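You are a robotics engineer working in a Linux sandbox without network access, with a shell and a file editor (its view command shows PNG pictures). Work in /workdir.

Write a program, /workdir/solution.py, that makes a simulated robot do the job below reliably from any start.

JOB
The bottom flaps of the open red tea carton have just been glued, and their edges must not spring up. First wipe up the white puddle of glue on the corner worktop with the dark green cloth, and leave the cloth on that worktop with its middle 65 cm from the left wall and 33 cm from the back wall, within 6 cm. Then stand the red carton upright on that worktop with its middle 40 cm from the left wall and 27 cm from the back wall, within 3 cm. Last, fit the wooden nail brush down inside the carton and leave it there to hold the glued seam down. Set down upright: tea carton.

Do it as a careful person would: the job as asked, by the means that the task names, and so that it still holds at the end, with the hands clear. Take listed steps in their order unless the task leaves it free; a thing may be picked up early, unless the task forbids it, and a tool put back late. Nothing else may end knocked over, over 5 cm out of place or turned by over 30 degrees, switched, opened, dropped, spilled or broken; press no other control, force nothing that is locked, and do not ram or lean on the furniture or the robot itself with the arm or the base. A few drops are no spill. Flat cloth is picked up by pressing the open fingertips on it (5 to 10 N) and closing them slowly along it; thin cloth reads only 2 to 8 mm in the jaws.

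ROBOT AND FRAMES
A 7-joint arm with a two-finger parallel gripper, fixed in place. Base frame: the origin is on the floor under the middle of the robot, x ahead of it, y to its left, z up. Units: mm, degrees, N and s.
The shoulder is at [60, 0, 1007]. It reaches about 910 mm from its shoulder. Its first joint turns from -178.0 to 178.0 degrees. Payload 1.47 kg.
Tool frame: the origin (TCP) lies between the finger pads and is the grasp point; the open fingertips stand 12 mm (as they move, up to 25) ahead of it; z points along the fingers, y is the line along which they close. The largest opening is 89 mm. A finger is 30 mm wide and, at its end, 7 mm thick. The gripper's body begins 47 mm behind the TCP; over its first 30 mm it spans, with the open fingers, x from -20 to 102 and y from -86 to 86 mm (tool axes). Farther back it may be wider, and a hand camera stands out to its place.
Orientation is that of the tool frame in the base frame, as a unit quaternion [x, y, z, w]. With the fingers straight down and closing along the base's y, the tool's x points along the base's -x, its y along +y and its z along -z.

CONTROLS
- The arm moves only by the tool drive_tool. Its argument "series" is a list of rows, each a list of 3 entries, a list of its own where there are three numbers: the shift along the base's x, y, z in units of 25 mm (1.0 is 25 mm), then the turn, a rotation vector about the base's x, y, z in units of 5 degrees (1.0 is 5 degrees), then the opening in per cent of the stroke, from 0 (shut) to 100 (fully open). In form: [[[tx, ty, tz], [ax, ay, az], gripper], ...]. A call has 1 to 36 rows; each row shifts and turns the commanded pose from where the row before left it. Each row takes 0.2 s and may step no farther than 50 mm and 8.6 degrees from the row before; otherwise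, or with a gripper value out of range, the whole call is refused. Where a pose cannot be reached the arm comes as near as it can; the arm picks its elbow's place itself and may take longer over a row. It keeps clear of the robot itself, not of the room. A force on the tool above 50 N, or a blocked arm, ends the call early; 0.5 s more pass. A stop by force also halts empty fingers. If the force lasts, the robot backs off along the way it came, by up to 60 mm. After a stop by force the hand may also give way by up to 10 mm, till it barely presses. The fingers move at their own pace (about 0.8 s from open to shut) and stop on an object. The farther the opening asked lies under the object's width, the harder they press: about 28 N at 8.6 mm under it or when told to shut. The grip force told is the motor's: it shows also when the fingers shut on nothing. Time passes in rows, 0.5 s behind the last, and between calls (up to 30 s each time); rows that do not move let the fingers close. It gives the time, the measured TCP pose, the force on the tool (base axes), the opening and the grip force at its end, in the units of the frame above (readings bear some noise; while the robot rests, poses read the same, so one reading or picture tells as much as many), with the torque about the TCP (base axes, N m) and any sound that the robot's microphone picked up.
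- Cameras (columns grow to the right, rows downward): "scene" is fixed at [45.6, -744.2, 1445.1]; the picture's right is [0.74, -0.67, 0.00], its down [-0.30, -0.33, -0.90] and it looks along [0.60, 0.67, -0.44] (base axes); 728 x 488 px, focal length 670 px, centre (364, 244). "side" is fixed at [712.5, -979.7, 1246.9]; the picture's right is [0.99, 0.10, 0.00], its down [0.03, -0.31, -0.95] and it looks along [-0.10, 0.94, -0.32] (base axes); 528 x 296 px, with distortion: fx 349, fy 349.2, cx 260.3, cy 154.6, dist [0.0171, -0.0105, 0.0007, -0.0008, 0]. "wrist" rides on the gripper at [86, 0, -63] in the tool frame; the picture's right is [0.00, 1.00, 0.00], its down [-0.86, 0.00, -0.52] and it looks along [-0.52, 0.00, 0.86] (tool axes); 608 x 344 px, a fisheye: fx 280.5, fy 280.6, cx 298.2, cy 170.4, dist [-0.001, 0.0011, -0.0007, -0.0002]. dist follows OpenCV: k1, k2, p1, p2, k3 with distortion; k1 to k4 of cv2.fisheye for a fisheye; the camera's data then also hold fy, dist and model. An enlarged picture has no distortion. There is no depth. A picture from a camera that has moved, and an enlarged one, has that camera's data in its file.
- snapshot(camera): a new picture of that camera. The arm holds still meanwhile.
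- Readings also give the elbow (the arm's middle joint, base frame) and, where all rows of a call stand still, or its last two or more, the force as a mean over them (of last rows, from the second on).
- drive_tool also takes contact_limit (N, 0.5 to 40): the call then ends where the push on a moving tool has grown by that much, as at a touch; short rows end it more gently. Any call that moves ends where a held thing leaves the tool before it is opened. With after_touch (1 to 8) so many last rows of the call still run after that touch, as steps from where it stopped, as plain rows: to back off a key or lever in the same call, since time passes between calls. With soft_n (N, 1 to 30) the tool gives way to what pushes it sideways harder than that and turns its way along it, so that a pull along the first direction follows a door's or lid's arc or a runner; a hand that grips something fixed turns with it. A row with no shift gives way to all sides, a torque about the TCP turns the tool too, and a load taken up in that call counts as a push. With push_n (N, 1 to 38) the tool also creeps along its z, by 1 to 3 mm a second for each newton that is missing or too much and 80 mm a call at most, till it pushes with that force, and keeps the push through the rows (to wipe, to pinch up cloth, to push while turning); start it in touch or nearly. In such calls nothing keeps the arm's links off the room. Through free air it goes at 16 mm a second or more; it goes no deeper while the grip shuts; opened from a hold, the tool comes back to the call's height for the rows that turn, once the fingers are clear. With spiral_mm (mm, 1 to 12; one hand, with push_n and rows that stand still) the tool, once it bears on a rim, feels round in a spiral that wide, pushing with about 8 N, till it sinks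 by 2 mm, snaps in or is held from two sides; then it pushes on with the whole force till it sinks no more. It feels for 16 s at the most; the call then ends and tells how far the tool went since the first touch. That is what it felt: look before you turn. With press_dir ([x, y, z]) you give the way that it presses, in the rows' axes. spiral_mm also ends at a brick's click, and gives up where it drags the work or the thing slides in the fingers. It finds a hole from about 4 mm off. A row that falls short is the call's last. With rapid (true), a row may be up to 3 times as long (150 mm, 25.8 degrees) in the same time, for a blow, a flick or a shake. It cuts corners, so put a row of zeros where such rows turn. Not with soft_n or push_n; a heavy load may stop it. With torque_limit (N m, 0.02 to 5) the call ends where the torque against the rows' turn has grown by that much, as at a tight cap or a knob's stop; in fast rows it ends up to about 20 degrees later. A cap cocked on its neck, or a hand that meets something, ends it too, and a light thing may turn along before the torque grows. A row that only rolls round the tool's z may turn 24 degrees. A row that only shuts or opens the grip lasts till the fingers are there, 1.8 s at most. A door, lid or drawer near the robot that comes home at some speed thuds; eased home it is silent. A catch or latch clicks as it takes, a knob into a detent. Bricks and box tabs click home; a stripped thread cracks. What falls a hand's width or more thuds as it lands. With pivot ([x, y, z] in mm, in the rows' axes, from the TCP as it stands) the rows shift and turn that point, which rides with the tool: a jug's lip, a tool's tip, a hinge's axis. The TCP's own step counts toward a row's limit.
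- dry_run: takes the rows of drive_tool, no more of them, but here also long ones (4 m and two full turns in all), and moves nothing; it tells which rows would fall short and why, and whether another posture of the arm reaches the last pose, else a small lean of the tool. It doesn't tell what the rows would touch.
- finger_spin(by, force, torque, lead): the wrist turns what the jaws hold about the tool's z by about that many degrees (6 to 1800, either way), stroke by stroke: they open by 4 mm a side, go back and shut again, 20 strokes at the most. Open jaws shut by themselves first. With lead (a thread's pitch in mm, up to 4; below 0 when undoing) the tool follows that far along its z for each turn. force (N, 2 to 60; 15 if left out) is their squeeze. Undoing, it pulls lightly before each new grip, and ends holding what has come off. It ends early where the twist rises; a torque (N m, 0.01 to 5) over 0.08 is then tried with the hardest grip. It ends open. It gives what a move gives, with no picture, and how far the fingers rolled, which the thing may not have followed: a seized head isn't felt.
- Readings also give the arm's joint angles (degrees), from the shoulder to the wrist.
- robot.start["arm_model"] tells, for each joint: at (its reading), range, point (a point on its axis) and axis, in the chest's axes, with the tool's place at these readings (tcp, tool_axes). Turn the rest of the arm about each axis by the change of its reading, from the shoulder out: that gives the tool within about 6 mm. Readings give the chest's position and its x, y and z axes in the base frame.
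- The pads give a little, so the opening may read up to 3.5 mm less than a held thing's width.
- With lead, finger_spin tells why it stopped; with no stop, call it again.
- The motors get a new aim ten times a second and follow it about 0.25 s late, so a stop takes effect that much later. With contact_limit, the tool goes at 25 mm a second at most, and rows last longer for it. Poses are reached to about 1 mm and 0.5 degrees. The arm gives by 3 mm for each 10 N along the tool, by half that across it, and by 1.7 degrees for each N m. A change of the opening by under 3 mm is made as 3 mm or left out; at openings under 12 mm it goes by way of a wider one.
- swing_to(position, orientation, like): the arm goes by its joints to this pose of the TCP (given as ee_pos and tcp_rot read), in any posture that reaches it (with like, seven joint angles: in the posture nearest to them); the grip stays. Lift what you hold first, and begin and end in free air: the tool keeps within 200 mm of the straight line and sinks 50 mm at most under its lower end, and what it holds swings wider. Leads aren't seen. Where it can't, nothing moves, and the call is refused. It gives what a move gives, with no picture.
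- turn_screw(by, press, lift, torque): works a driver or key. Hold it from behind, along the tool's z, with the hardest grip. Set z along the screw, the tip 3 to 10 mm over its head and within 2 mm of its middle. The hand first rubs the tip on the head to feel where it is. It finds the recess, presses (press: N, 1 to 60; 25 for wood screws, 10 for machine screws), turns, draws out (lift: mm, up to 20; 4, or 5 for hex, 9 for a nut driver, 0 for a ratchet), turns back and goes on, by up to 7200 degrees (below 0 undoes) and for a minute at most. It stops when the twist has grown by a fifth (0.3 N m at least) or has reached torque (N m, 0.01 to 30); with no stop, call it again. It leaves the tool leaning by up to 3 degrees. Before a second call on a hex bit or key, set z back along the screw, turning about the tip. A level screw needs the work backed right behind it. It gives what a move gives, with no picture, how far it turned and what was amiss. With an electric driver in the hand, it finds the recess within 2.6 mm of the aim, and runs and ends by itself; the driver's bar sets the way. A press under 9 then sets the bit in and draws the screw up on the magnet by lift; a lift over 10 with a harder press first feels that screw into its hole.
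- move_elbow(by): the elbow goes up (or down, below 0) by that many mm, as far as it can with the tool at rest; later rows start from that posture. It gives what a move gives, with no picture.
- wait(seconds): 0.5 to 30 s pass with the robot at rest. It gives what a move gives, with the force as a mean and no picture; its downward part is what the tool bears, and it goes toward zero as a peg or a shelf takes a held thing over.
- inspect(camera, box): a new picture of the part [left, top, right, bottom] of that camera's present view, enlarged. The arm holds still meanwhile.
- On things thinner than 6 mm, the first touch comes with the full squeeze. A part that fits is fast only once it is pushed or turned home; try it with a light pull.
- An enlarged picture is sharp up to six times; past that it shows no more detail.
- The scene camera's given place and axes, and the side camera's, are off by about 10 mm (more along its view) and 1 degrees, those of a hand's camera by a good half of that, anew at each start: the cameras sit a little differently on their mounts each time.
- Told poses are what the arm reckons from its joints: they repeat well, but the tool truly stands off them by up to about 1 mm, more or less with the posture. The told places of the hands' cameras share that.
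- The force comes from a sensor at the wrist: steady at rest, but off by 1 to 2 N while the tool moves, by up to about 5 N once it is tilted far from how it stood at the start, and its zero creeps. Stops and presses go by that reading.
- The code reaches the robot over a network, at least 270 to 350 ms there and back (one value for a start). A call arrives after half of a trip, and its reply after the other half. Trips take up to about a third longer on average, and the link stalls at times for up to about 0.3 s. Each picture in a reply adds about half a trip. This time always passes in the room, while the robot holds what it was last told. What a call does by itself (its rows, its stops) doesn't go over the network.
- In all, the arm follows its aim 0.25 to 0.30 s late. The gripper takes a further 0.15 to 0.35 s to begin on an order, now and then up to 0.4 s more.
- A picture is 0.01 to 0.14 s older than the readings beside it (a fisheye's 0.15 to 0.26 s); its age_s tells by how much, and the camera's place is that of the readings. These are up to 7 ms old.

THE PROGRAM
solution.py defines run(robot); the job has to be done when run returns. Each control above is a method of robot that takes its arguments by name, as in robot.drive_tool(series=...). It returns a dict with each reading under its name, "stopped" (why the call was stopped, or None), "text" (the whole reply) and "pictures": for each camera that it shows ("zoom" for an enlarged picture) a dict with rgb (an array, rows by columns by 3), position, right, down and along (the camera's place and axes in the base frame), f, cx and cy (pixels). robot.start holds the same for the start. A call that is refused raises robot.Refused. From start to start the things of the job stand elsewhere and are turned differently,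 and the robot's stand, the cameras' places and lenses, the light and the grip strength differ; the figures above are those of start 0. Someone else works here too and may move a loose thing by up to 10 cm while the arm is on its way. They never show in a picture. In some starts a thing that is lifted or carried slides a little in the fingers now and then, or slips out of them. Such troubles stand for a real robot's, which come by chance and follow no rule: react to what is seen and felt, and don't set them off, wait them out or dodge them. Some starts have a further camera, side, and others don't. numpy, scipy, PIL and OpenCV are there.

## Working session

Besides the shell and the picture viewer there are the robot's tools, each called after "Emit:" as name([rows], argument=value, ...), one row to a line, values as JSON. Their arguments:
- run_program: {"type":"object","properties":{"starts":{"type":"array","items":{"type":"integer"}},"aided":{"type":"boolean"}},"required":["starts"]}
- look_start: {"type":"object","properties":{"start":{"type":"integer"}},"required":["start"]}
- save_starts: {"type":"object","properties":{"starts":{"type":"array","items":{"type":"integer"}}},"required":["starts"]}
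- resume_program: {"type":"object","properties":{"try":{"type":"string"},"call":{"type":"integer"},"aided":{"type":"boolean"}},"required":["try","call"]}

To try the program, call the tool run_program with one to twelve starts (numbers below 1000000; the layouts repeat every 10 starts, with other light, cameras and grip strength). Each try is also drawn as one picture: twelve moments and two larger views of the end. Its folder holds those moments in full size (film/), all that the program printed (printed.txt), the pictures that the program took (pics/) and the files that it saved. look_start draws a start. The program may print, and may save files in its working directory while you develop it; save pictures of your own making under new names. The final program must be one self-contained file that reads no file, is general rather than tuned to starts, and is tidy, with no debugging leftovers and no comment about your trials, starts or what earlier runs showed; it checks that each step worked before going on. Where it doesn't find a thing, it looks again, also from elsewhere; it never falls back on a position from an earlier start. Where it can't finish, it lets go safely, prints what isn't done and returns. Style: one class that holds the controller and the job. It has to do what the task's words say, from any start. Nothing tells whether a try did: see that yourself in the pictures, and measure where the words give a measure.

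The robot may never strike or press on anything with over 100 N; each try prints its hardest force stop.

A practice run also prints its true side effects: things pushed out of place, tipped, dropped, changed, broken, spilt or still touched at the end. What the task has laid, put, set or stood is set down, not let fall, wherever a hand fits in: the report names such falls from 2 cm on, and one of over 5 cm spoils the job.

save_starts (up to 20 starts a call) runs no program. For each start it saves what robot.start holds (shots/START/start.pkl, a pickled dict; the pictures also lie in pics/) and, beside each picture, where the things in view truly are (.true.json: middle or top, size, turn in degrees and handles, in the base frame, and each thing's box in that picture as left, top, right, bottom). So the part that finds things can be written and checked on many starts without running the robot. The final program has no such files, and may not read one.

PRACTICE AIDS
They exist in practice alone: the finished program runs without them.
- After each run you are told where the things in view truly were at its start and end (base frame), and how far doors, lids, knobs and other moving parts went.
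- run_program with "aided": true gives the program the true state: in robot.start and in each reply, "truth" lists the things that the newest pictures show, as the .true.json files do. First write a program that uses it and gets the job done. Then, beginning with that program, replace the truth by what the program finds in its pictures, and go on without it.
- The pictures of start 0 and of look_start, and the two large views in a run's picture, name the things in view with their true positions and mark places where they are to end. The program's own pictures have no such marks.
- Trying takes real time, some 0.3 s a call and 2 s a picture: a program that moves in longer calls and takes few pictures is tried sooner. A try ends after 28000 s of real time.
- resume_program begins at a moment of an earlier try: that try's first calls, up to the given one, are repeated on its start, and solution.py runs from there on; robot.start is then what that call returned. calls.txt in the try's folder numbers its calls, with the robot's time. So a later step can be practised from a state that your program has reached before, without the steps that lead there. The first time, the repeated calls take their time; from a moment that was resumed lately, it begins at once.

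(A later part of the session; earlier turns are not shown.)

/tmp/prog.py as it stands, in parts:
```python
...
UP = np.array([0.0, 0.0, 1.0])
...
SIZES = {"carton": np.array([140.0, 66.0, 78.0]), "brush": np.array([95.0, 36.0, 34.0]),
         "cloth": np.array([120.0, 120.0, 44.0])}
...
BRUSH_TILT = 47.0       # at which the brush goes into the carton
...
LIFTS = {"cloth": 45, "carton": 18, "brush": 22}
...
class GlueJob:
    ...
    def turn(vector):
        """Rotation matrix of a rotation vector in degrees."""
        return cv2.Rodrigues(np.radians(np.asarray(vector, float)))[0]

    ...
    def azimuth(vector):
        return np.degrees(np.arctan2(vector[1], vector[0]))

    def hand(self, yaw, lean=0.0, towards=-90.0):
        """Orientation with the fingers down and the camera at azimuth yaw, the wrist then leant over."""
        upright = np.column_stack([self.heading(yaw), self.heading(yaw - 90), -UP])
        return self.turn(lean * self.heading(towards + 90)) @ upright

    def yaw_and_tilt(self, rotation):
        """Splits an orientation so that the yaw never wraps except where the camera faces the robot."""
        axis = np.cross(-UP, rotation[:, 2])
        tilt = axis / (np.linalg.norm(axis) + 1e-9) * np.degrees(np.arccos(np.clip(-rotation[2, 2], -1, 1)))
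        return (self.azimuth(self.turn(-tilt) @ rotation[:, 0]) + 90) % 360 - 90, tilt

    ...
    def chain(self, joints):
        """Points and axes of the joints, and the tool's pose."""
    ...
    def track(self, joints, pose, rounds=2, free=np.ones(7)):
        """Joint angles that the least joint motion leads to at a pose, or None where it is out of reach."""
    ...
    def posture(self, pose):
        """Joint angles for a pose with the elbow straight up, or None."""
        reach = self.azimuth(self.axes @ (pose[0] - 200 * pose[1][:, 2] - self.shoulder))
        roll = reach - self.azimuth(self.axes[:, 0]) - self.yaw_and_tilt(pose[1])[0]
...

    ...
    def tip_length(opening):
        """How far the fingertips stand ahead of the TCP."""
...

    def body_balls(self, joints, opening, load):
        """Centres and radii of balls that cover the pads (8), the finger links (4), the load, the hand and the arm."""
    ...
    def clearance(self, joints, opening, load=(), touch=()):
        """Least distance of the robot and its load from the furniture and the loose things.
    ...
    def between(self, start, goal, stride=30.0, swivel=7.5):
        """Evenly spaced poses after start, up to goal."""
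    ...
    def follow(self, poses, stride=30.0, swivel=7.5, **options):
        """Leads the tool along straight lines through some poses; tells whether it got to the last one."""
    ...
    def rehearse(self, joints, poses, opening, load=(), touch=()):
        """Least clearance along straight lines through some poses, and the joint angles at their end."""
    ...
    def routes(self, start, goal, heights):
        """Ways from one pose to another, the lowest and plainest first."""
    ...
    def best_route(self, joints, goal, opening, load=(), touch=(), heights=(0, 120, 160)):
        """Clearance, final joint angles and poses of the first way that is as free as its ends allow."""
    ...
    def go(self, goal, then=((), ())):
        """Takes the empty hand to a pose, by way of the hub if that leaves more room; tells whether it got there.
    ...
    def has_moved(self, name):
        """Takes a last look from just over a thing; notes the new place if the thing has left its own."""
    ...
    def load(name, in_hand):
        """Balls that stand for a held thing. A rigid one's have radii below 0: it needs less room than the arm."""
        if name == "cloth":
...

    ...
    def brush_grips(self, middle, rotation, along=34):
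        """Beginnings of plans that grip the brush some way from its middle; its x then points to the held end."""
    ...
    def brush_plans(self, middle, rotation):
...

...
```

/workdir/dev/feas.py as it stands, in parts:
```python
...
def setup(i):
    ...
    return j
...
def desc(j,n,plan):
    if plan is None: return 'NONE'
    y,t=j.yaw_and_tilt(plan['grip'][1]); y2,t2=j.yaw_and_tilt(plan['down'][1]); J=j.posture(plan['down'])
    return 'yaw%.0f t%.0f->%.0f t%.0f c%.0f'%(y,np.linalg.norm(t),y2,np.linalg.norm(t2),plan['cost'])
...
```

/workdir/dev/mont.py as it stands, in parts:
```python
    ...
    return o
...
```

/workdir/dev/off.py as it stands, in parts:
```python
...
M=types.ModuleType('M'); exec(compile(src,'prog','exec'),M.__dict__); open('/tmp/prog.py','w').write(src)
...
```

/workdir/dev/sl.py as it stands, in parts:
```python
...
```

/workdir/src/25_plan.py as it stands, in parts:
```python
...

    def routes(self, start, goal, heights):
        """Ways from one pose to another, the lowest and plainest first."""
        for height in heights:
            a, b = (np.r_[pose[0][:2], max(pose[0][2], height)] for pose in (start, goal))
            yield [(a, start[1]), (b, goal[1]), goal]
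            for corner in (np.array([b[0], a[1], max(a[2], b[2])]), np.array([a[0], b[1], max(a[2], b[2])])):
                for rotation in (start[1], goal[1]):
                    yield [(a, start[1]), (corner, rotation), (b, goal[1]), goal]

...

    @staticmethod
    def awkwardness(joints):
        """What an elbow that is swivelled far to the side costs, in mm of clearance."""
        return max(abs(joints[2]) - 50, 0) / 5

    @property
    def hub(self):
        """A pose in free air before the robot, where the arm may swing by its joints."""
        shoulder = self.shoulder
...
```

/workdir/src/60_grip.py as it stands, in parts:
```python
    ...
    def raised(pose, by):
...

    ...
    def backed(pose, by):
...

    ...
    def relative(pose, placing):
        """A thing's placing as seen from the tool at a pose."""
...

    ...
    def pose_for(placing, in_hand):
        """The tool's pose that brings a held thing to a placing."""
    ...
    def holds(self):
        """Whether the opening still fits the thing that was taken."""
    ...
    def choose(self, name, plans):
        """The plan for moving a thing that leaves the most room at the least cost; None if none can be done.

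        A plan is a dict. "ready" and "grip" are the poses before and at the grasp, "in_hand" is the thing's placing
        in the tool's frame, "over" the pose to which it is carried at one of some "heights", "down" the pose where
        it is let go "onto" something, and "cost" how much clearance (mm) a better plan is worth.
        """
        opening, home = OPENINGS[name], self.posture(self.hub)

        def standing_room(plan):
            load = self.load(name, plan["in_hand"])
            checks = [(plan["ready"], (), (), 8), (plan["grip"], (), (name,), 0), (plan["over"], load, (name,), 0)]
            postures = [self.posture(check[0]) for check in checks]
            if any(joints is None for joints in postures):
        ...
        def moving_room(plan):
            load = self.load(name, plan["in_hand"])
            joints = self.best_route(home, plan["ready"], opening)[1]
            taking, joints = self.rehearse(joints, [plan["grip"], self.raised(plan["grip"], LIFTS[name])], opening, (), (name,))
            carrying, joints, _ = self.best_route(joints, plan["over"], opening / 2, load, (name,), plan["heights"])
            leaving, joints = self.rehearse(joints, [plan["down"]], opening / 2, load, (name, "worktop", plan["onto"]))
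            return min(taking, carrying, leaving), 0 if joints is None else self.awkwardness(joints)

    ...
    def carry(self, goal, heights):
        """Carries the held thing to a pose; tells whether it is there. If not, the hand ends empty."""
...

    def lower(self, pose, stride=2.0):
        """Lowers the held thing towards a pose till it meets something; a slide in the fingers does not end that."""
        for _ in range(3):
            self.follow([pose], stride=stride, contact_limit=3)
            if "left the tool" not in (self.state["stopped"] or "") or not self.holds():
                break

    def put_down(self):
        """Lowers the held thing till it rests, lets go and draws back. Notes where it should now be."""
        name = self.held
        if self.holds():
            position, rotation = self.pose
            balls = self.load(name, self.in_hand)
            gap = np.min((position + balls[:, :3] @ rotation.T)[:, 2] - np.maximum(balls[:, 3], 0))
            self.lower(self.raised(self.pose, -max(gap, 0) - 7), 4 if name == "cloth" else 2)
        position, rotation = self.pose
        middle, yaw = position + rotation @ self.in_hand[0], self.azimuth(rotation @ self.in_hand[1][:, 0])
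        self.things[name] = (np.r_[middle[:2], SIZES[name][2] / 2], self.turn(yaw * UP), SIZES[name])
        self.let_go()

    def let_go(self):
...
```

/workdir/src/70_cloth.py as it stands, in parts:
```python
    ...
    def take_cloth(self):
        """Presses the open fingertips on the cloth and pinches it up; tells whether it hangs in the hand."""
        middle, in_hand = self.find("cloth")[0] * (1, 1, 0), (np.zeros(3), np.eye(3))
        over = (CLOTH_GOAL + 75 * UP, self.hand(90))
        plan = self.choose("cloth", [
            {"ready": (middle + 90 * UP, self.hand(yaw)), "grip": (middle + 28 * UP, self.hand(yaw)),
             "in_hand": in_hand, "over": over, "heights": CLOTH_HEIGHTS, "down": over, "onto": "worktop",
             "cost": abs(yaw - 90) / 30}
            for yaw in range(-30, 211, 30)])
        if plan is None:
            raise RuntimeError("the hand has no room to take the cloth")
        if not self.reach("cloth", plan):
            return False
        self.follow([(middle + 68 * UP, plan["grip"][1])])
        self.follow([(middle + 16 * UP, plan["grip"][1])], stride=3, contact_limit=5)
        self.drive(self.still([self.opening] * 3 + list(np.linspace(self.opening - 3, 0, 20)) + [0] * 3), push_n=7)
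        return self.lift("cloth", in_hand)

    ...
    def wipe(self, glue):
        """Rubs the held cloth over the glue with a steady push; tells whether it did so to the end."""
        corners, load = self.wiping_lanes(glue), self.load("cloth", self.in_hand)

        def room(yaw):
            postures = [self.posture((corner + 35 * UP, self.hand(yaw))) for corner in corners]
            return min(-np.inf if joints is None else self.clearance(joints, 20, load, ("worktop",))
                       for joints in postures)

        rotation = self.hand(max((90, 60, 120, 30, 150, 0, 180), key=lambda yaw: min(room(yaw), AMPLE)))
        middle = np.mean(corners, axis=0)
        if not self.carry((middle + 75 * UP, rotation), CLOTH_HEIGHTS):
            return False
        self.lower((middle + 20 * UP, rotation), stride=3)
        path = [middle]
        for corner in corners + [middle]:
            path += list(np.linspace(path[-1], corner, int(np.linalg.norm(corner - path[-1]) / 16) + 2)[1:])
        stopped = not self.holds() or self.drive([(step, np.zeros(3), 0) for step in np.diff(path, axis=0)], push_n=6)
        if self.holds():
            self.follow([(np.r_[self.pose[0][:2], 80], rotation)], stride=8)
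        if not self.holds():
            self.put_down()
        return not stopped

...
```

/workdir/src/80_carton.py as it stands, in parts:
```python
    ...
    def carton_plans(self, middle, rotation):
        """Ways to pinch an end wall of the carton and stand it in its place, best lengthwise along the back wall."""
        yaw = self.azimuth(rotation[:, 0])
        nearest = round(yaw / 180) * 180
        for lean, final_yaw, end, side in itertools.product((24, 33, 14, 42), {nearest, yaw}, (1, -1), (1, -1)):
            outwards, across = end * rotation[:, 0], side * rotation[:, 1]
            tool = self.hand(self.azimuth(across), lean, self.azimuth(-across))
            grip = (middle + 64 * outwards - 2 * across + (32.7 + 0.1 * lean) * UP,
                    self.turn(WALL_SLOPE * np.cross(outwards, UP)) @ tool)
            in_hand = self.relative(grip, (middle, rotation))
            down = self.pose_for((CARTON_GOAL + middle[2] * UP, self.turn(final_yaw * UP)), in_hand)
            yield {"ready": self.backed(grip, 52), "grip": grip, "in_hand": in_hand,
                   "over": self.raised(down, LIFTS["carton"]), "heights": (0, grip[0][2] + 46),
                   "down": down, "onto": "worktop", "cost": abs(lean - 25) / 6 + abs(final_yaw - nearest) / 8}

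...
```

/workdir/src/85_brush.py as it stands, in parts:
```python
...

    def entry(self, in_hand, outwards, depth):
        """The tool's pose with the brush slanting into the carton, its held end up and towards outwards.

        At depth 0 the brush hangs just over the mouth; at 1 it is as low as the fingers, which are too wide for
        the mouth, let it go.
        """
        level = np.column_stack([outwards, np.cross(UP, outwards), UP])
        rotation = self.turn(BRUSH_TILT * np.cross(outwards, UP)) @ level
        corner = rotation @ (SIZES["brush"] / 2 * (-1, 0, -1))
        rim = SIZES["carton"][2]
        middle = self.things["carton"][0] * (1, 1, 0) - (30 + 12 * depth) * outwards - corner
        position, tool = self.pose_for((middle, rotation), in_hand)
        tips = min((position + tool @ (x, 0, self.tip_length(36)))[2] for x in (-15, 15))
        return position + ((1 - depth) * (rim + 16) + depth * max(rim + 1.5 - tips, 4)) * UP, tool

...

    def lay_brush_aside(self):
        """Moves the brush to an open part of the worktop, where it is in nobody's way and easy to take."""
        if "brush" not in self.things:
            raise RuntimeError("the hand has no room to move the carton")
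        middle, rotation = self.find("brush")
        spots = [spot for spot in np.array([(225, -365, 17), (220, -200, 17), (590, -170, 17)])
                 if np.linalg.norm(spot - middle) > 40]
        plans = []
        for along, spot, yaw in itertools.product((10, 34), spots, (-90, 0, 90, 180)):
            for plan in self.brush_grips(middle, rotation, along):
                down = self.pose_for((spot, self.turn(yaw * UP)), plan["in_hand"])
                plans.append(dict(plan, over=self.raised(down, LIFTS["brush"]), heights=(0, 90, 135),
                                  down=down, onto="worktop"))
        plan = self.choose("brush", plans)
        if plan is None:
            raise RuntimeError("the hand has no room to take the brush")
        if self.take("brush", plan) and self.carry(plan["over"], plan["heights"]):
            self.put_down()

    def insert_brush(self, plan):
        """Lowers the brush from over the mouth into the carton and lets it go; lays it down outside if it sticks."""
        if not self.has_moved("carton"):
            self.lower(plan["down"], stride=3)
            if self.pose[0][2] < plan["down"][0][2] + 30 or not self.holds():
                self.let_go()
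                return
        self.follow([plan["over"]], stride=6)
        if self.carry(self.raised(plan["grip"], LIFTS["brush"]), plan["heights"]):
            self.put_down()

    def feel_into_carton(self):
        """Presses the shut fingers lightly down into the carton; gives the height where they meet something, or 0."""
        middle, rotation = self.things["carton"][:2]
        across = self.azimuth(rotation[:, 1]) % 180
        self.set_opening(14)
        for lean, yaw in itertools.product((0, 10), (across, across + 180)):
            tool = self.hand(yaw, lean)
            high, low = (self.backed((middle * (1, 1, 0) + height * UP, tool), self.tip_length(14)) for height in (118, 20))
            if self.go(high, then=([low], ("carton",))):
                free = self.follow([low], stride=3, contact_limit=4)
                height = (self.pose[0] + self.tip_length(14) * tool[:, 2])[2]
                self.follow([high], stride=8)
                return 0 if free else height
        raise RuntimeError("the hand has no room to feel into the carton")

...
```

```bash
cd /workdir; cat > /tmp/g.py <<'E'
import sys; sys.argv=['x','0']+sys.argv[1:]
from feas import *
def worst(j,J,op,load,touch):
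    if J is None: return 'noIK'
    c,r=j.body_balls(J,op,load); best=(1e9,)
    for name,(m,R,s) in {**j.furniture,**j.things}.items():
        o=np.abs((c-m)@R)-s/2; g=np.linalg.norm(np.maximum(o,0),axis=1)+np.minimum(o.max(1),0)-r
        f=12+len(load) if name in touch else 8 if name=='worktop' else 0
        k=f+np.argmin(g[f:]); best=min(best,(g[k],name[:6],k-(len(load) if k>=12+len(load) else 0)))
    return '%.0f:%s:%d'%best
for i in map(int,sys.argv[2:]):
    j=setup(i); j.things['carton']=(M.CARTON_GOAL+39*UP,j.turn(1*UP),M.SIZES['carton']); print(i,j.things['brush'][0])
    for p in j.brush_plans(*j.things['brush'][:2]):
        L=j.load('brush',p['in_hand'])
        g=worst(j,j.posture(p['grip']),58,(),('brush',))
        if g=='noIK' or g[0]=='-' and int(g.split(':')[0])<-12: continue
        print(desc(j,'brush',p),'| R',worst(j,j.posture(p['ready']),58,(),()),'G',g,'O',worst(j,j.posture(p['over']),58,L,('brush',)),'D',worst(j,j.posture(p['down']),29,L,('brush','worktop','carton')))
E
dev/py /tmp/g.py 3 9 0
```

```text
3 [  45.33391103 -164.94617613   17.        ]
yaw14 t35->1 t12 c3 | R 0:workto:17 G 11:things:9 O -38:wall c:31 D 16:wall c:29
yaw14 t35->181 t12 c3 | R 0:workto:17 G 11:things:9 O -18:wall c:31 D 21:wall c:19
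yaw194 t35->181 t12 c3 | R noIK G 11:things:11 O -38:wall c:31 D 16:wall c:29
yaw194 t35->1 t12 c3 | R noIK G 11:things:11 O -18:wall c:31 D 21:wall c:19
9 [  76. -324.   17.]
yaw24 t15->1 t32 c1 | R 20:wall c:19 G 39:wall c:21 O -39:wall c:30 D 8:wall c:28
yaw24 t15->181 t32 c1 | R 20:wall c:19 G 39:wall c:21 O -3:wall c:29 D 11:wall c:19
yaw204 t15->181 t32 c1 | R 20:wall c:19 G 27:left w:17 O -39:wall c:30 D 8:wall c:28
yaw204 t15->1 t32 c1 | R 20:wall c:19 G 27:left w:17 O -3:wall c:29 D 11:wall c:19
yaw24 t25->1 t22 c1 | R 18:wall c:20 G 35:wall c:21 O -43:wall c:31 D 4:wall c:28
yaw24 t25->181 t22 c1 | R 18:wall c:20 G 35:wall c:21 O -11:wall c:30 D 11:wall c:19
yaw204 t25->181 t22 c1 | R 18:wall c:20 G 35:wall c:21 O -43:wall c:31 D 4:wall c:28
yaw204 t25->1 t22 c1 | R 18:wall c:20 G 35:wall c:21 O -11:wall c:30 D 11:wall c:19
yaw24 t5->1 t42 c3 | R 23:wall c:19 G 42:wall c:20 O -27:wall c:29 D 16:wall c:20
yaw24 t5->181 t42 c3 | R 23:wall c:19 G 42:wall c:20 O -2:wall c:19 D 16:wall c:19
yaw204 t5->181 t42 c3 | R 15:left w:17 G 12:left w:17 O -27:wall c:29 D 16:wall c:20
yaw204 t5->1 t42 c3 | R 15:left w:17 G 12:left w:17 O -2:wall c:19 D 16:wall c:19
yaw24 t35->1 t12 c3 | R 17:wall c:21 G 22:workto:17 O -43:wall c:31 D 6:wall c:28
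yaw24 t35->181 t12 c3 | R 17:wall c:21 G 22:workto:17 O -23:wall c:31 D 13:wall c:19
yaw204 t35->181 t12 c3 | R 17:wall c:21 G 31:wall c:22 O -43:wall c:31 D 6:wall c:28
yaw204 t35->1 t12 c3 | R 17:wall c:21 G 31:wall c:22 O -23:wall c:31 D 13:wall c:19
yaw24 t8->181 t55 c5 | R -1:left w:16 G -6:left w:16 O -5:wall c:28 D 27:wall c:21
yaw24 t8->1 t55 c5 | R -1:left w:16 G -6:left w:16 O -1:wall c:19 D 24:wall c:21
yaw24 t8->1 t55 c5 | R 21:left w:16 G 27:left w:16 O -5:wall c:28 D 27:wall c:21
yaw24 t8->181 t55 c5 | R 21:left w:16 G 27:left w:16 O -1:wall c:19 D 24:wall c:21
yaw204 t8->181 t55 c5 | R -11:left w:17 G -5:left w:17 O -5:wall c:28 D 27:wall c:21
yaw204 t8->1 t55 c5 | R -11:left w:17 G -5:left w:17 O -1:wall c:19 D 24:wall c:21
0 [  99. -322.   17.]
yaw111 t15->1 t32 c1 | R noIK G 15:left w:9 O -25:wall c:31 D 28:wall c:29
yaw111 t15->181 t32 c1 | R noIK G 15:left w:9 O 8:wall c:35 D 32:wall c:19
yaw-69 t15->1 t32 c1 | R 33:brush:6 G 50:left w:11 O -25:wall c:31 D 28:wall c:29
yaw-69 t15->181 t32 c1 | R 33:brush:6 G 50:left w:11 O 8:wall c:35 D 32:wall c:19
yaw111 t15->181 t32 c1 | R 33:brush:2 G 50:left w:9 O -25:wall c:31 D 28:wall c:29
yaw111 t15->1 t32 c1 | R 33:brush:2 G 50:left w:9 O 8:wall c:35 D 32:wall c:19
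yaw-69 t25->1 t22 c1 | R 31:brush:6 G 46:workto:17 O -32:wall c:31 D 23:wall c:29
yaw-69 t25->181 t22 c1 | R 31:brush:6 G 46:workto:17 O -7:wall c:35 D 27:wall c:19
yaw111 t25->181 t22 c1 | R 31:brush:0 G 48:workto:10 O -32:wall c:31 D 23:wall c:29
yaw111 t25->1 t22 c1 | R 31:brush:0 G 48:workto:10 O -7:wall c:35 D 27:wall c:19
yaw111 t5->1 t42 c3 | R 17:left w:9 G 18:left w:9 O -13:wall c:31 D 40:wall c:28
yaw111 t5->181 t42 c3 | R 17:left w:9 G 18:left w:9 O 13:wall c:19 D 42:wall c:19
yaw-69 t5->1 t42 c3 | R 35:brush:4 G 46:left w:11 O -13:wall c:31 D 40:wall c:28
yaw-69 t5->181 t42 c3 | R 35:brush:4 G 46:left w:11 O 13:wall c:19 D 42:wall c:19
yaw111 t5->181 t42 c3 | R 35:brush:2 G 46:left w:9 O -13:wall c:31 D 39:carton:17
yaw111 t5->1 t42 c3 | R 35:brush:2 G 46:left w:9 O 13:wall c:19 D 39:carton:17
yaw-69 t35->1 t12 c3 | R 30:brush:6 G 29:workto:17 O -31:wall c:31 D 23:wall c:29
yaw-69 t35->181 t12 c3 | R 30:brush:6 G 29:workto:17 O -16:wall c:35 D 27:wall c:19
yaw111 t35->181 t12 c3 | R 30:brush:2 G 44:workto:10 O -31:wall c:31 D 23:wall c:29
yaw111 t35->1 t12 c3 | R 30:brush:2 G 44:workto:10 O -16:wall c:35 D 27:wall c:19
yaw111 t8->1 t55 c5 | R 25:left w:9 G 23:left w:9 O 13:wall c:31 D 43:carton:14
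yaw111 t8->181 t55 c5 | R 25:left w:9 G 23:left w:9 O 22:carton:12 D 43:carton:12
yaw-69 t8->181 t55 c5 | R 25:left w:11 G 23:left w:11 O 13:wall c:31 D 33:carton:17
yaw-69 t8->1 t55 c5 | R 25:left w:11 G 23:left w:11 O 22:carton:16 D 33:carton:17
yaw111 t8->181 t55 c5 | R 34:brush:6 G 41:left w:9 O 13:wall c:31 D 33:carton:17
yaw111 t8->1 t55 c5 | R 34:brush:6 G 41:left w:9 O 22:carton:16 D 33:carton:17
```

```bash
cd /workdir; cat > /tmp/h.py <<'E'
import sys; sys.argv=['x','0']
from feas import *
j=setup(3); print(j.arm['point'].round(), j.arm['range'].tolist(), j.arm['tcp'], j.arm['at']); print(j.shoulder)
for p in j.brush_grips(*j.things['brush'][:2]):
    if p['grip'][0][0]>60:
        print(j.yaw_and_tilt(p['grip'][1]), [None if J is None else (J.round().tolist(),round(j.clearance(J,58,(),('brush',)))) for J in (j.posture(p['ready']),j.posture(p['grip']))])
E
dev/py /tmp/h.py; cat shots/3/pics/000_scene.true.json | python -c "
import json,sys
for t in json.load(sys.stdin)['things']: print(t['name'],t.get('centre') or t.get('top'),t['size'])"
```

```text
[[  60.    0.    0.]
 [  60.    0.    0.]
 [ -43. -125.  244.]
 [ -15.  -91.  273.]
 [ 187.  159.  414.]
 [ 187.  159.  414.]
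 [ 235.  218.  317.]] [[-175.0, 175.0], [-116.0, 118.0], [-175.0, 175.0], [-3.0, 181.0], [-175.0, 175.0], [-95.0, 178.0], [-175.0, 175.0]] [234.8 217.8 166.9] [  50.6   -33.6     0.38  112.75    0.22  100.87 -129.1 ]
[ 437.05409725 -812.63901713  156.9       ]
(np.float64(14.0), array([-3.62882842, 14.55443584,  0.        ])) [None, None]
(np.float64(194.0), array([-3.62882842, 14.55443584,  0.        ])) [None, None]
(np.float64(14.0), array([-6.04804738, 24.2573931 ,  0.        ])) [None, None]
(np.float64(194.0), array([-6.04804738, 24.2573931 ,  0.        ])) [None, None]
(np.float64(14.0), array([-1.20960946,  4.85147858,  0.        ])) [None, None]
(np.float64(194.0), array([-1.20960946,  4.85147858,  0.        ])) [None, None]
(np.float64(14.0), array([-8.46726633, 33.96035036,  0.        ])) [([59.0, 84.0, 0.0, 4.0, 34.0, 98.0, 96.0], -44), ([62.0, 72.0, 0.0, 23.0, 35.0, 84.0, 90.0], -22)]
(np.float64(194.0), array([-8.46726633, 33.96035036,  0.        ])) [None, ([62.0, 72.0, 0.0, 23.0, 35.0, 84.0, -90.0], -9)]
(np.float64(14.0), array([ 1.93537515, -7.76236575,  0.        ])) [None, None]
(np.float64(194.0), array([ 1.93537515, -7.76236575,  0.        ])) [None, None]Traceback (most recent call last):
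  File "<string>", line 3, in <module>
    for t in json.load(sys.stdin)['things']: print(t['name'],t.get('centre') or t.get('top'),t['size'])
                                                                                             ~^^^^^^^^
KeyError: 'size'
```

```bash
cd /workdir; python dev/sl.py 3 0.7 012_start3:0,3,9,10,11,12
```

```text
(no output)
```

View /workdir/view/a.png

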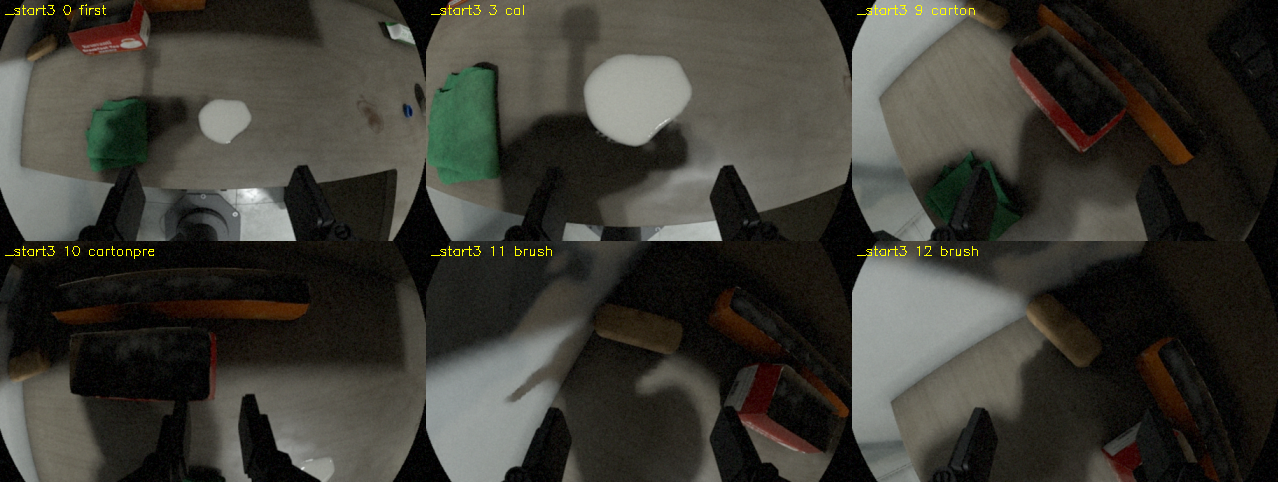

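```bash
cd /workdir; python - <<'E'
def sub(f,a,b):
    s=open(f).read(); assert a in s,(f,a); open(f,'w').write(s.replace(a,b,1))
s=open('src/85_brush.py').read()
a=s.index('    def entry'); b=s.index('    def lay_brush_aside')
s=s[:a]+'''    def entry(self, in_hand, outwards):
        """The tool's poses that swing the brush's free end down into the carton; its held end points outwards.

        At the first the brush hangs nearly level over the mouth. At the last it is as low as the fingers, which
        are too wide for the mouth, let it go.
        """
        rim, half = SIZES["carton"][2], SIZES["brush"] / 2
        level = np.column_stack([outwards, np.cross(UP, outwards), UP])
        poses = []
        for tilt, reach, height in ((5, 42, rim + 12), (26, 42, rim - 18), (BRUSH_TILT, 32, rim - 42), (BRUSH_TILT, 38, 4)):
            rotation = self.turn(tilt * np.cross(outwards, UP)) @ level
            corner = self.things["carton"][0] * (1, 1, 0) - reach * outwards + height * UP
            position, tool = self.pose_for((corner + rotation @ (half * (1, 0, 1)), rotation), in_hand)
            tips = min((position + tool @ (x, 0, self.tip_length(36)))[2] for x in (-15, 15))
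            poses.append((position + max(rim + 1.5 - tips, 0) * UP, tool))
        return poses

    def brush_grips(self, middle, rotation, along=34):
        """Beginnings of plans that grip the brush some way from its middle; its x then points to the held end.

        Fingers that come a little from the side roll the brush square to themselves as they shut.
        """
        height = 10 if rotation[2, 2] > 0.5 else 7
        for lean, roll, end, side in itertools.product((15, 25, 5, 35, -8), (0, 15, -15), (1, -1), (1, -1)):
            outwards = end * rotation[:, 0]
            tool = self.hand(self.azimuth(side * outwards), lean, self.azimuth(outwards))
            pads = middle + along * outwards + (height + abs(roll * lean) / 150) * UP
            square, grip = (self.backed((pads, self.turn(by * outwards) @ tool), self.tip_length(36) - 8) for by in (0, roll))
            yield {"ready": self.backed(grip, 45), "grip": grip, "cost": abs(lean - 15) / 5 + abs(roll) * 0.7,
                   "in_hand": self.relative(square, (middle, self.turn(self.azimuth(outwards) * UP)))}

    def brush_plans(self, middle, rotation):
        for plan, way in itertools.product(self.brush_grips(middle, rotation), (1, -1)):
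            poses = self.entry(plan["in_hand"], way * self.things["carton"][1][:, 0])
            yield dict(plan, over=poses[0], heights=(0, 90), down=poses[1:], onto="carton")

'''+s[b:]
s=s.replace('down=down, onto','down=[down], onto')
a=s.index('    def insert_brush'); b=s.index('    def feel_into')
s=s[:a]+'''    def insert_brush(self, plan):
        """Lowers the brush from over the mouth into the carton and lets it go; takes it back if it sticks."""
        if not self.has_moved("carton"):
            self.lower(plan["down"], stride=3)
            if not self.holds() or self.load_height() < 30:
                self.let_go()
                return
        self.follow([plan["over"]], stride=6, swivel=3)
        if self.carry(self.raised(self.pose_for(plan["from"], self.in_hand), LIFTS["brush"]), plan["heights"]):
            self.put_down()

'''+s[b:]
s=s.replace('''                   "in_hand": self.relative(square, (middle, self.turn(self.azimuth(outwards) * UP)))}''','''                   "in_hand": self.relative(square, (middle, self.turn(self.azimuth(outwards) * UP))), "back": square}''')
s=s.replace('self.raised(self.pose_for(plan["from"], self.in_hand), LIFTS["brush"])','self.raised(plan["grip"], LIFTS["brush"])').replace(', "back": square}','}')
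open('src/85_brush.py','w').write(s)
sub('src/80_carton.py','"down": down,','"down": [down],')
sub('src/70_cloth.py','"down": over,','"down": [],')
sub('src/70_cloth.py','self.lower((middle + 20 * UP, rotation), stride=3)','self.lower([(middle + 20 * UP, rotation)], stride=3)')
sub('src/60_grip.py','[plan["down"]]','plan["down"]')
sub('src/60_grip.py','''"down" the pose where
        it is let go "onto" something''','''"down" the poses that
        lower it "onto" something''')
s=open('src/60_grip.py').read()
a=s.index('    def lower'); b=s.index('        position, rotation = self.pose\n        middle, yaw')
s=s[:a]+'''    def lower(self, poses, stride):
        """Lowers the held thing through some poses till it meets something, or leaves the fingers for good."""
        for pose in poses:
            for _ in range(3):
                arrived = self.follow([pose], stride=stride, swivel=2, contact_limit=3)
                if "left the tool" not in (self.state["stopped"] or "") or not self.holds():
                    break
            if not arrived:
                return

    def load_height(self):
        """How far the held thing should be over the worktop."""
        position, rotation = self.pose
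        balls = self.load(self.held, self.in_hand)
        return np.min((position + balls[:, :3] @ rotation.T)[:, 2] - np.maximum(balls[:, 3], 0))

    def put_down(self):
        """Lowers the held thing till it rests, lets go and draws back. Notes where it should now be."""
        name = self.held
        if self.holds():
            self.lower([self.raised(self.pose, -max(self.load_height(), 0) - 7)], 4 if name == "cloth" else 2)
'''+s[b:]
open('src/60_grip.py','w').write(s)
sub('dev/feas.py',"plan['down'][1]); J=j.posture(plan['down'])","plan['down'][-1][1])")
sub('/tmp/g.py',"p['down']","p['down'][-1]")
E
time OMP_NUM_THREADS=1 dev/py dev/feas.py 12
```

```text
0 carton yaw92 t25->92 t25 c0 | brush yaw111 t8->181 t55 c5 1.4s []
1 carton yaw92 t25->92 t25 c0 | brush yaw126 t8->1 t55 c5 0.9s []
2 carton yaw92 t25->92 t25 c0 | brush yaw6 t8->181 t55 c5 1.2s []
3 carton yaw92 t25->92 t25 c0 | brush NONE 1.0s [('b', [45.0, -165.0], 14, False), ('b', [67.0, -135.0], -8, True), ('b', [82.0, -119.0], -13, False)]
4 carton yaw92 t25->92 t25 c0 | brush yaw215 t8->1 t55 c5 1.1s [('b', [70.0, -349.0], 12, True)]
5 carton yaw92 t25->92 t25 c0 | brush yaw158 t8->1 t55 c5 1.3s []
6 carton yaw92 t34->92 t34 c1 | brush yaw181 t8->1 t55 c5 1.9s []
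7 carton yaw92 t25->92 t25 c0 | brush yaw222 t8->181 t55 c5 1.3s []
8 carton yaw92 t25->92 t25 c0 | brush yaw56 t8->1 t55 c5 1.1s [('c', [81.0, -187.0], -26, False), ('b', [42.0, -311.0], -107, False)]
9 carton yaw92 t25->92 t25 c0 | brush NONE 0.6s [('b', [76.0, -324.0], -156, True), ('b', [106.0, -252.0], -144, True), ('b', [105.0, -339.0], -147, True), ('b', [117.0, -314.0], -138, True), ('b', [97.0, -290.0], -165, True), ('b', [66.0, -231.0], 175, True), ('b', [86.0, -280.0], -172, True), ('b', [68.0, -383.0], -151, True), ('b', [82.0, -285.0], -149, True), ('b', [78.0, -372.0], -180, True), ('b', [133.0, -357.0], -178, True), ('b', [144.0, -266.0], -153, True), ('b', [71.0, -254.0], -167, True)]
real	4m18.698s
user	6m23.014s
sys	0m0.180s
```

```bash
cd /workdir; cat > /tmp/g.py <<'E'
import sys; sys.argv=['x','0']+sys.argv[1:]
from feas import *
def worst(j,J,op,load,touch):
    if J is None: return 'noIK'
    c,r=j.body_balls(J,op,load); best=(1e9,)
    for name,(m,R,s) in {**j.furniture,**j.things}.items():
        o=np.abs((c-m)@R)-s/2; g=np.linalg.norm(np.maximum(o,0),axis=1)+np.minimum(o.max(1),0)-r
        f=12+len(load) if name in touch else 8 if name=='worktop' else 0
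        k=f+np.argmin(g[f:]); best=min(best,(g[k],name[:6],k-(len(load) if k>=12+len(load) else 0)))
    return '%.0f:%s:%d'%best
if __name__=='__main__':
  for i in map(int,sys.argv[2:]):
    j=setup(i); j.things['carton']=(M.CARTON_GOAL+39*UP,j.turn(1*UP),M.SIZES['carton']); print(i,j.things['brush'][0]); seen=set()
    for p in j.brush_plans(*j.things['brush'][:2]):
        L=j.load('brush',p['in_hand'])
        g=worst(j,j.posture(p['grip']),58,(),('brush',))
        if g=='noIK' or g[0]=='-' and int(g.split(':')[0])<-5: continue
        a='%s R %s G %s'%(desc(j,'brush',p),worst(j,j.posture(p['ready']),58,(),()),g)
        b=' '.join(worst(j,j.posture(q),29,L,('brush','worktop','carton')) for q in [p['over']]+p['down'])
        if i==3: print(a,'|',b)
        elif b not in seen: seen.add(b); print(a[:30],'|',b,[round(q[0][2]) for q in [p['over']]+p['down']])
E
dev/py /tmp/g.py 3 9
```

```text
3 [  45.33391103 -164.94617613   17.        ]
yaw16 t21->1 t32 c10 R 31:brush:6 G 31:things:4 | 8:wall c:29 -2:wall c:30 8:wall c:29 21:wall c:28
yaw16 t21->181 t32 c10 R 31:brush:6 G 31:things:4 | -6:wall c:30 10:wall c:29 17:wall c:19 24:wall c:19
yaw196 t21->181 t32 c10 R 15:left w:17 G 1:left w:17 | 8:wall c:29 -2:wall c:30 8:wall c:29 21:wall c:28
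yaw196 t21->1 t32 c10 R 15:left w:17 G 1:left w:17 | -6:wall c:30 11:wall c:29 17:wall c:19 24:wall c:19
yaw17 t29->1 t22 c12 R 30:brush:6 G 29:things:8 | 11:wall c:28 2:wall c:30 2:wall c:30 16:wall c:29
yaw17 t29->181 t22 c12 R 30:brush:6 G 29:things:8 | -7:wall c:30 2:wall c:30 16:wall c:19 21:wall c:19
yaw197 t29->181 t22 c12 R 30:brush:0 G 20:left w:17 | 11:wall c:28 2:wall c:30 2:wall c:30 16:wall c:29
yaw197 t29->1 t22 c12 R 30:brush:0 G 20:left w:17 | -7:wall c:30 2:wall c:30 16:wall c:19 21:wall c:19
yaw15 t16->1 t42 c12 R 32:brush:6 G 27:left w:16 | 1:wall c:30 -2:wall c:30 21:wall c:28 32:wall c:28
yaw15 t16->181 t42 c12 R 32:brush:6 G 27:left w:16 | -0:wall c:30 15:wall c:28 23:wall c:19 31:wall c:19
yaw14 t35->1 t12 c4 R 0:workto:17 G 11:things:9 | 12:wall c:19 10:wall c:29 2:wall c:30 16:wall c:29
yaw14 t35->181 t12 c4 R 0:workto:17 G 11:things:9 | 1:wall c:29 -2:wall c:30 14:wall c:28 21:wall c:19
yaw194 t35->181 t12 c4 R noIK G 11:things:11 | 12:wall c:19 10:wall c:29 2:wall c:30 16:wall c:29
yaw194 t35->1 t12 c4 R noIK G 11:things:11 | 1:wall c:29 -2:wall c:30 14:wall c:28 21:wall c:19
yaw19 t38->1 t12 c14 R 30:brush:6 G 24:things:17 | 11:wall c:19 9:wall c:29 0:wall c:30 16:wall c:29
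yaw19 t38->181 t12 c14 R 30:brush:6 G 24:things:17 | -1:wall c:29 -4:wall c:30 13:wall c:28 21:wall c:19
yaw199 t38->181 t12 c14 R 30:brush:0 G 26:things:10 | 11:wall c:19 8:wall c:29 0:wall c:30 16:wall c:29
yaw199 t38->1 t12 c14 R 30:brush:0 G 26:things:10 | -1:wall c:29 -4:wall c:30 13:wall c:28 21:wall c:19
yaw13 t17->1 t55 c15 R -2:left w:16 G 1:left w:16 | -5:wall c:30 7:wall c:29 44:wall c:20 43:carton:14
yaw13 t17->181 t55 c15 R -2:left w:16 G 1:left w:16 | 10:wall c:29 17:wall c:19 39:wall c:20 43:carton:12
9 [  76. -324.   17.]
yaw24 t15->1 t32 c0 R 20:wall  | 2:wall c:29 -9:wall c:30 -2:wall c:28 8:wall c:28 [141, 137, 128, 109]
yaw24 t15->181 t32 c0 R 20:wal | -13:wall c:30 4:wall c:29 6:wall c:19 12:wall c:19 [141, 137, 128, 109]
yaw26 t21->1 t32 c10 R 31:brus | 1:wall c:29 -10:wall c:30 -3:wall c:28 8:wall c:28 [142, 138, 129, 109]
yaw26 t21->181 t32 c10 R 31:br | -14:wall c:30 4:wall c:29 6:wall c:19 12:wall c:19 [142, 138, 129, 109]
yaw206 t21->1 t32 c10 R 31:bru | -14:wall c:30 4:wall c:29 6:wall c:19 11:wall c:19 [142, 138, 129, 109]
yaw24 t25->1 t22 c2 R 18:wall  | 4:wall c:28 -3:wall c:30 -7:wall c:29 5:wall c:28 [140, 137, 130, 108]
yaw24 t25->181 t22 c2 R 18:wal | -15:wall c:29 -3:wall c:30 8:wall c:19 12:wall c:19 [140, 137, 130, 108]
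yaw204 t25->1 t22 c2 R 18:wall | -15:wall c:29 -3:wall c:30 8:wall c:19 11:wall c:19 [140, 137, 130, 108]
yaw27 t29->1 t22 c12 R 30:brus | 3:wall c:28 -5:wall c:30 -8:wall c:29 4:wall c:28 [142, 139, 131, 108]
yaw27 t29->181 t22 c12 R 30:br | -16:wall c:29 -4:wall c:30 8:wall c:19 11:wall c:19 [142, 139, 131, 108]
yaw24 t5->1 t42 c2 R 23:wall c | -5:wall c:30 -9:wall c:29 7:wall c:28 16:wall c:20 [141, 136, 127, 108]
yaw24 t5->181 t42 c2 R 23:wall | -7:wall c:30 8:wall c:28 9:wall c:19 16:wall c:19 [141, 136, 127, 108]
yaw25 t16->1 t42 c12 R 32:brus | -5:wall c:30 -10:wall c:29 7:wall c:28 16:wall c:20 [141, 136, 127, 108]
yaw24 t35->1 t12 c4 R 17:wall  | 1:wall c:19 3:wall c:29 -5:wall c:29 7:wall c:28 [139, 137, 131, 107]
yaw24 t35->181 t12 c4 R 17:wal | -10:wall c:29 -9:wall c:30 7:wall c:28 13:wall c:19 [139, 137, 131, 107]
yaw29 t38->1 t12 c14 R 30:brus | 1:wall c:19 2:wall c:29 -7:wall c:30 6:wall c:28 [142, 140, 133, 107]
yaw29 t38->181 t12 c14 R 30:br | -13:wall c:29 -11:wall c:30 6:wall c:28 13:wall c:19 [142, 140, 133, 107]
yaw24 t8->1 t55 c5 R 21:left w | -11:wall c:30 -4:wall c:29 22:wall c:20 27:wall c:21 [141, 134, 124, 106]
yaw24 t8->181 t55 c5 R 21:left | 4:wall c:29 6:wall c:19 20:wall c:20 24:wall c:21 [141, 134, 124, 106]
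yaw23 t17->1 t55 c15 R 32:brus | -12:wall c:30 -4:wall c:29 22:wall c:20 27:wall c:21 [141, 135, 124, 106]
yaw23 t17->181 t55 c15 R 32:br | 4:wall c:29 6:wall c:19 19:wall c:20 24:wall c:21 [141, 135, 124, 106]
```

```bash
cd /workdir; python - <<'E'
def sub(f,a,b):
    s=open(f).read(); assert a in s,(f,a); open(f,'w').write(s.replace(a,b,1))
s=open('src/85_brush.py').read()
a=s.index('    def entry'); b=s.index('    def brush_grips')
s=s[:a]+'''    def entry(self, in_hand, outwards):
        """The tool's poses that swing the brush's free end down into the carton; its held end points outwards.

        At the first the brush hangs level over the mouth. At the others it is as low as the fingers, which are too
        wide for the mouth, let it go.
        """
        middle, _, (_, _, rim) = self.things["carton"]
        level = np.column_stack([outwards, np.cross(UP, outwards), UP])
        poses = []
        for tilt, reach, height, gap in ((0, 47, rim + 9, 0), (10, 47, 0, 8), (30, 40, 0, 6), (BRUSH_TILT, 37, 4, 2)):
            rotation = self.turn(tilt * np.cross(outwards, UP)) @ level
            corner = middle * (1, 1, 0) - reach * outwards + height * UP
            position, tool = self.pose_for((corner + rotation @ (SIZES["brush"] * (0.5, 0, 0.5)), rotation), in_hand)
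            tips = min((position + tool @ (x, 0, self.tip_length(36)))[2] for x in (-15, 15))
            poses.append((position + max(rim + gap - tips, 0) * UP, tool))
        return poses

'''+s[b:]
s=s.replace('heights=(0, 90)','heights=(0, 90)')
open('src/85_brush.py','w').write(s)
E
dev/py /tmp/g.py 9 | cut -c1-150 | head -14; time OMP_NUM_THREADS=1 dev/py dev/feas.py 0
```

```text
9 [  76. -324.   17.]
yaw24 t15->1 t32 c0 R 20:wall  | 6:wall c:28 11:wall c:28 4:wall c:29 7:wall c:28 [130, 112, 112, 109]
yaw24 t15->181 t32 c0 R 20:wal | -8:wall c:29 6:wall c:28 12:wall c:19 11:wall c:19 [130, 112, 112, 109]
yaw26 t21->181 t32 c10 R 31:br | -9:wall c:29 6:wall c:28 12:wall c:19 11:wall c:19 [132, 112, 112, 109]
yaw24 t25->1 t22 c2 R 18:wall  | 4:wall c:19 10:wall c:19 8:wall c:28 4:wall c:28 [129, 114, 110, 109]
yaw24 t25->181 t22 c2 R 18:wal | -7:wall c:29 1:wall c:28 11:wall c:28 11:wall c:19 [129, 114, 110, 109]
yaw27 t29->181 t22 c12 R 30:br | -9:wall c:29 1:wall c:28 11:wall c:28 11:wall c:19 [132, 114, 110, 109]
yaw24 t5->1 t42 c2 R 23:wall c | 4:wall c:29 8:wall c:28 4:wall c:28 16:wall c:20 [131, 112, 113, 109]
yaw24 t5->181 t42 c2 R 23:wall | -4:wall c:29 10:wall c:28 11:wall c:19 16:wall c:19 [131, 112, 113, 109]
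yaw24 t35->1 t12 c4 R 17:wall  | 4:wall c:19 8:wall c:19 11:wall c:28 6:wall c:28 [128, 115, 110, 108]
yaw24 t35->181 t12 c4 R 17:wal | -1:wall c:28 0:wall c:28 7:wall c:28 13:wall c:19 [128, 115, 110, 108]
yaw204 t35->1 t12 c4 R 17:wall | -1:wall c:28 1:wall c:28 7:wall c:28 13:wall c:19 [128, 115, 110, 108]
yaw29 t38->1 t12 c14 R 30:brus | 3:wall c:19 8:wall c:19 11:wall c:28 6:wall c:28 [131, 115, 110, 108]
yaw29 t38->181 t12 c14 R 30:br | -3:wall c:28 1:wall c:28 7:wall c:28 13:wall c:19 [131, 115, 110, 108]
0 carton yaw92 t25->92 t25 c0 | brush yaw111 t15->181 t32 c0 0.9s []
1 carton yaw92 t25->92 t25 c0 | brush yaw126 t15->181 t32 c0 0.7s []
2 carton yaw92 t25->92 t25 c0 | brush yaw6 t15->1 t32 c0 0.7s []
3 carton yaw92 t25->92 t25 c0 | brush NONE 1.8s [('b', [45.0, -165.0], 14, False)]
4 carton yaw92 t25->92 t25 c0 | brush yaw215 t15->181 t32 c0 0.7s []
5 carton yaw92 t25->92 t25 c0 | brush yaw-22 t15->1 t32 c0 0.7s []
6 carton yaw92 t34->92 t34 c1 | brush yaw181 t15->181 t32 c0 0.7s []
7 carton yaw92 t25->92 t25 c0 | brush yaw42 t15->1 t32 c0 0.7s []
8 carton yaw92 t25->92 t25 c0 | brush yaw56 t15->181 t32 c0 0.7s []
9 carton yaw92 t25->92 t25 c0 | brush yaw24 t8->181 t55 c5 1.5s []
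real	0m11.254s
user	0m18.773s
sys	0m0.083s
```

```bash
cd /workdir; cat > /tmp/k.py <<'E'
import sys; A=sys.argv[1:]; sys.argv=['x','0']
from feas import *
j=setup(int(A[0])); j.things['carton']=(M.CARTON_GOAL+39*UP,j.turn(1*UP),M.SIZES['carton']); home=j.posture(j.hub)
for p in j.brush_plans(*j.things['brush'][:2]):
    L=j.load('brush',p['in_hand']); P=[j.posture(q) for q in (p['ready'],p['grip'],p['over'])]
    if any(x is None for x in P): continue
    st=min(j.clearance(P[1],58,(),('brush',)),j.clearance(P[2],58,L,('brush',)))
    if st<4: continue
    a,J,_=j.best_route(home,p['ready'],58); J0=J
    b,J=j.rehearse(J,[p['grip'],j.raised(p['grip'],22)],58,(),('brush',))
    c,J,_=j.best_route(J,p['over'],29,L,('brush',),p['heights'])
    d,J=j.rehearse(J,p['down'],29,L,('brush','worktop','carton'))
    print(desc(j,'brush',p),np.round([st,a,b,c,d]),None if J0 is None else J0.round(),None if J is None else J.round())
E
dev/py /tmp/k.py 3
```

```text
yaw16 t21->1 t32 c10 [13. 31. 31. -3. 12.] [58. 43. 18. 69. -0. 53. 99.] [ 53.  21.  12.  94. -35.  79. 119.]
yaw17 t29->1 t22 c12 [14. 30. 29. -3. 14.] [57. 42. 13. 71. 18. 52. 85.] [ 55.  18.   4.  97. -24.  72. 112.]
yaw197 t29->181 t22 c12 [14. 30. 20. -3. 15.] [ 62.  42.   6.  70.  24.  53. -98.] [ 63.  18.  -5.  97. -21.  71. -70.]
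yaw15 t16->1 t42 c12 [10. 32. 27. -4. 11.] [ 60.  46.  23.  63. -18.  58. 112.] [ 51.  26.  19.  91. -46.  87. 126.]
yaw14 t35->1 t12 c4 [ 11. -inf -inf -inf -inf] None None
yaw14 t35->181 t12 c4 [ 11. -inf -inf -inf -inf] None None
yaw19 t38->1 t12 c14 [15. 30. 24. -3. 16.] [57. 44.  9. 70. 34. 55. 72.] [ 57.  16.  -3.  99. -12.  68. 103.]
yaw19 t38->181 t12 c14 [11. 30. 24. -1. 10.] [57. 44.  9. 70. 34. 55. 72.] [ 38.  15.   6. 100.  11.  66. -97.]
yaw199 t38->181 t12 c14 [15. 30. 26. -3. 15.] [  62.   44.    0.   69.   41.   58. -111.] [ 66.  16. -13.  99.  -9.  67. -79.]
yaw199 t38->1 t12 c14 [11. 30. 26. -4. 21.] [  62.   44.    0.   69.   41.   58. -111.] [ 90.  24. -56.  99.  33.  72.  69.]
```

```bash
cd /workdir; cat > /tmp/k2.py <<'E'
import sys; A=sys.argv[1:]; sys.argv=['x','0']
sys.path.insert(0,'/tmp')
from g import *
j=setup(3); j.things['carton']=(M.CARTON_GOAL+39*UP,j.turn(1*UP),M.SIZES['carton']); home=j.posture(j.hub)
for p in j.brush_plans(*j.things['brush'][:2]):
    if not desc(j,'brush',p).startswith('yaw17 t29->1 '): continue
    L=j.load('brush',p['in_hand']); a,J,_=j.best_route(home,p['ready'],58); b,J0=j.rehearse(J,[p['grip'],j.raised(p['grip'],22)],58,(),('brush',))
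    for R in j.routes(j.chain(J0)[2],p['over'],p['heights']):
        J=J0; pose=j.chain(J)[2]; W=[]
        for g_ in R:
            for s in j.between(pose,g_,20):
                J=j.track(J,s) if J is not None else None
                W.append((worst(j,J,29,L,('brush',)),s[0].round().tolist()))
            pose=g_
        print(min(W,key=lambda w:-999 if w[0]=='noIK' else int(w[0].split(':')[0])))
E
dev/py /tmp/k2.py
```

```text
('-3:carton:48', [348.0, -240.0, 115.0])
('-1:left w:16', [86.0, -159.0, 66.0])
('-1:left w:16', [86.0, -159.0, 66.0])
('-1:left w:16', [86.0, -159.0, 66.0])
('-1:left w:16', [86.0, -159.0, 66.0])
('-1:left w:16', [86.0, -159.0, 78.0])
('-1:left w:16', [86.0, -159.0, 78.0])
('-1:left w:16', [86.0, -159.0, 78.0])
('-1:left w:16', [86.0, -159.0, 78.0])
('-1:left w:16', [86.0, -159.0, 78.0])Traceback (most recent call last):
  File "/tmp/k2.py", line 8, in <module>
    for R in j.routes(j.chain(J0)[2],p['over'],p['heights']):
                      ~~~~~~~^^^^
  File "prog", line 130, in chain
TypeError: unsupported operand type(s) for -: 'NoneType' and 'float'
```

```bash
cd /workdir; python - <<'E'
def sub(f,a,b):
    s=open(f).read(); assert a in s,(f,a); open(f,'w').write(s.replace(a,b,1))
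sub('src/25_plan.py','''    def routes(self, start, goal, heights):
        """Ways from one pose to another, the lowest and plainest first."""
''','''    @staticmethod
    def routes(start, goal, heights, loaded):
        """Ways from one pose to another, the lowest and plainest first. A load rises as late as it can."""
        back = (start[0] - goal[0]) * (1, 1, 0)
        for short in (140, 180) if loaded and goal[0][2] > start[0][2] + 30 else ():
            high = goal[0] + back * min(1, short / (np.linalg.norm(back) + 1e-9))
            yield [(np.r_[high[:2], start[0][2]], goal[1]), (high, goal[1]), goal]
''')
sub('src/25_plan.py','goal, heights):\n                least','goal, heights, len(load) > 0):\n                least')
sub('src/85_brush.py','heights=(0, 90), down','heights=(0, poses[0][0][2]), down')
E
time OMP_NUM_THREADS=1 dev/py dev/feas.py 10
```

```text
0 carton yaw92 t25->92 t25 c0 | brush yaw111 t15->181 t32 c0 0.9s []
1 carton yaw92 t25->92 t25 c0 | brush yaw126 t15->181 t32 c0 0.6s []
2 carton yaw92 t25->92 t25 c0 | brush yaw6 t15->1 t32 c0 0.7s []
3 carton yaw92 t25->92 t25 c0 | brush yaw199 t38->181 t12 c14 1.7s [('b', [82.0, -119.0], -13, False)]
4 carton yaw92 t25->92 t25 c0 | brush yaw215 t15->181 t32 c0 0.7s []
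5 carton yaw92 t25->92 t25 c0 | brush yaw-22 t15->1 t32 c0 0.7s []
6 carton yaw92 t34->92 t34 c1 | brush yaw181 t15->181 t32 c0 0.7s []
7 carton yaw92 t25->92 t25 c0 | brush yaw42 t15->1 t32 c0 0.7s []
8 carton yaw92 t25->92 t25 c0 | brush yaw56 t15->181 t32 c0 0.6s [('c', [81.0, -187.0], -26, False)]
9 carton yaw92 t25->92 t25 c0 | brush yaw204 t15->181 t32 c0 0.9s []
real	1m6.989s
user	2m5.638s
sys	0m0.115s
```

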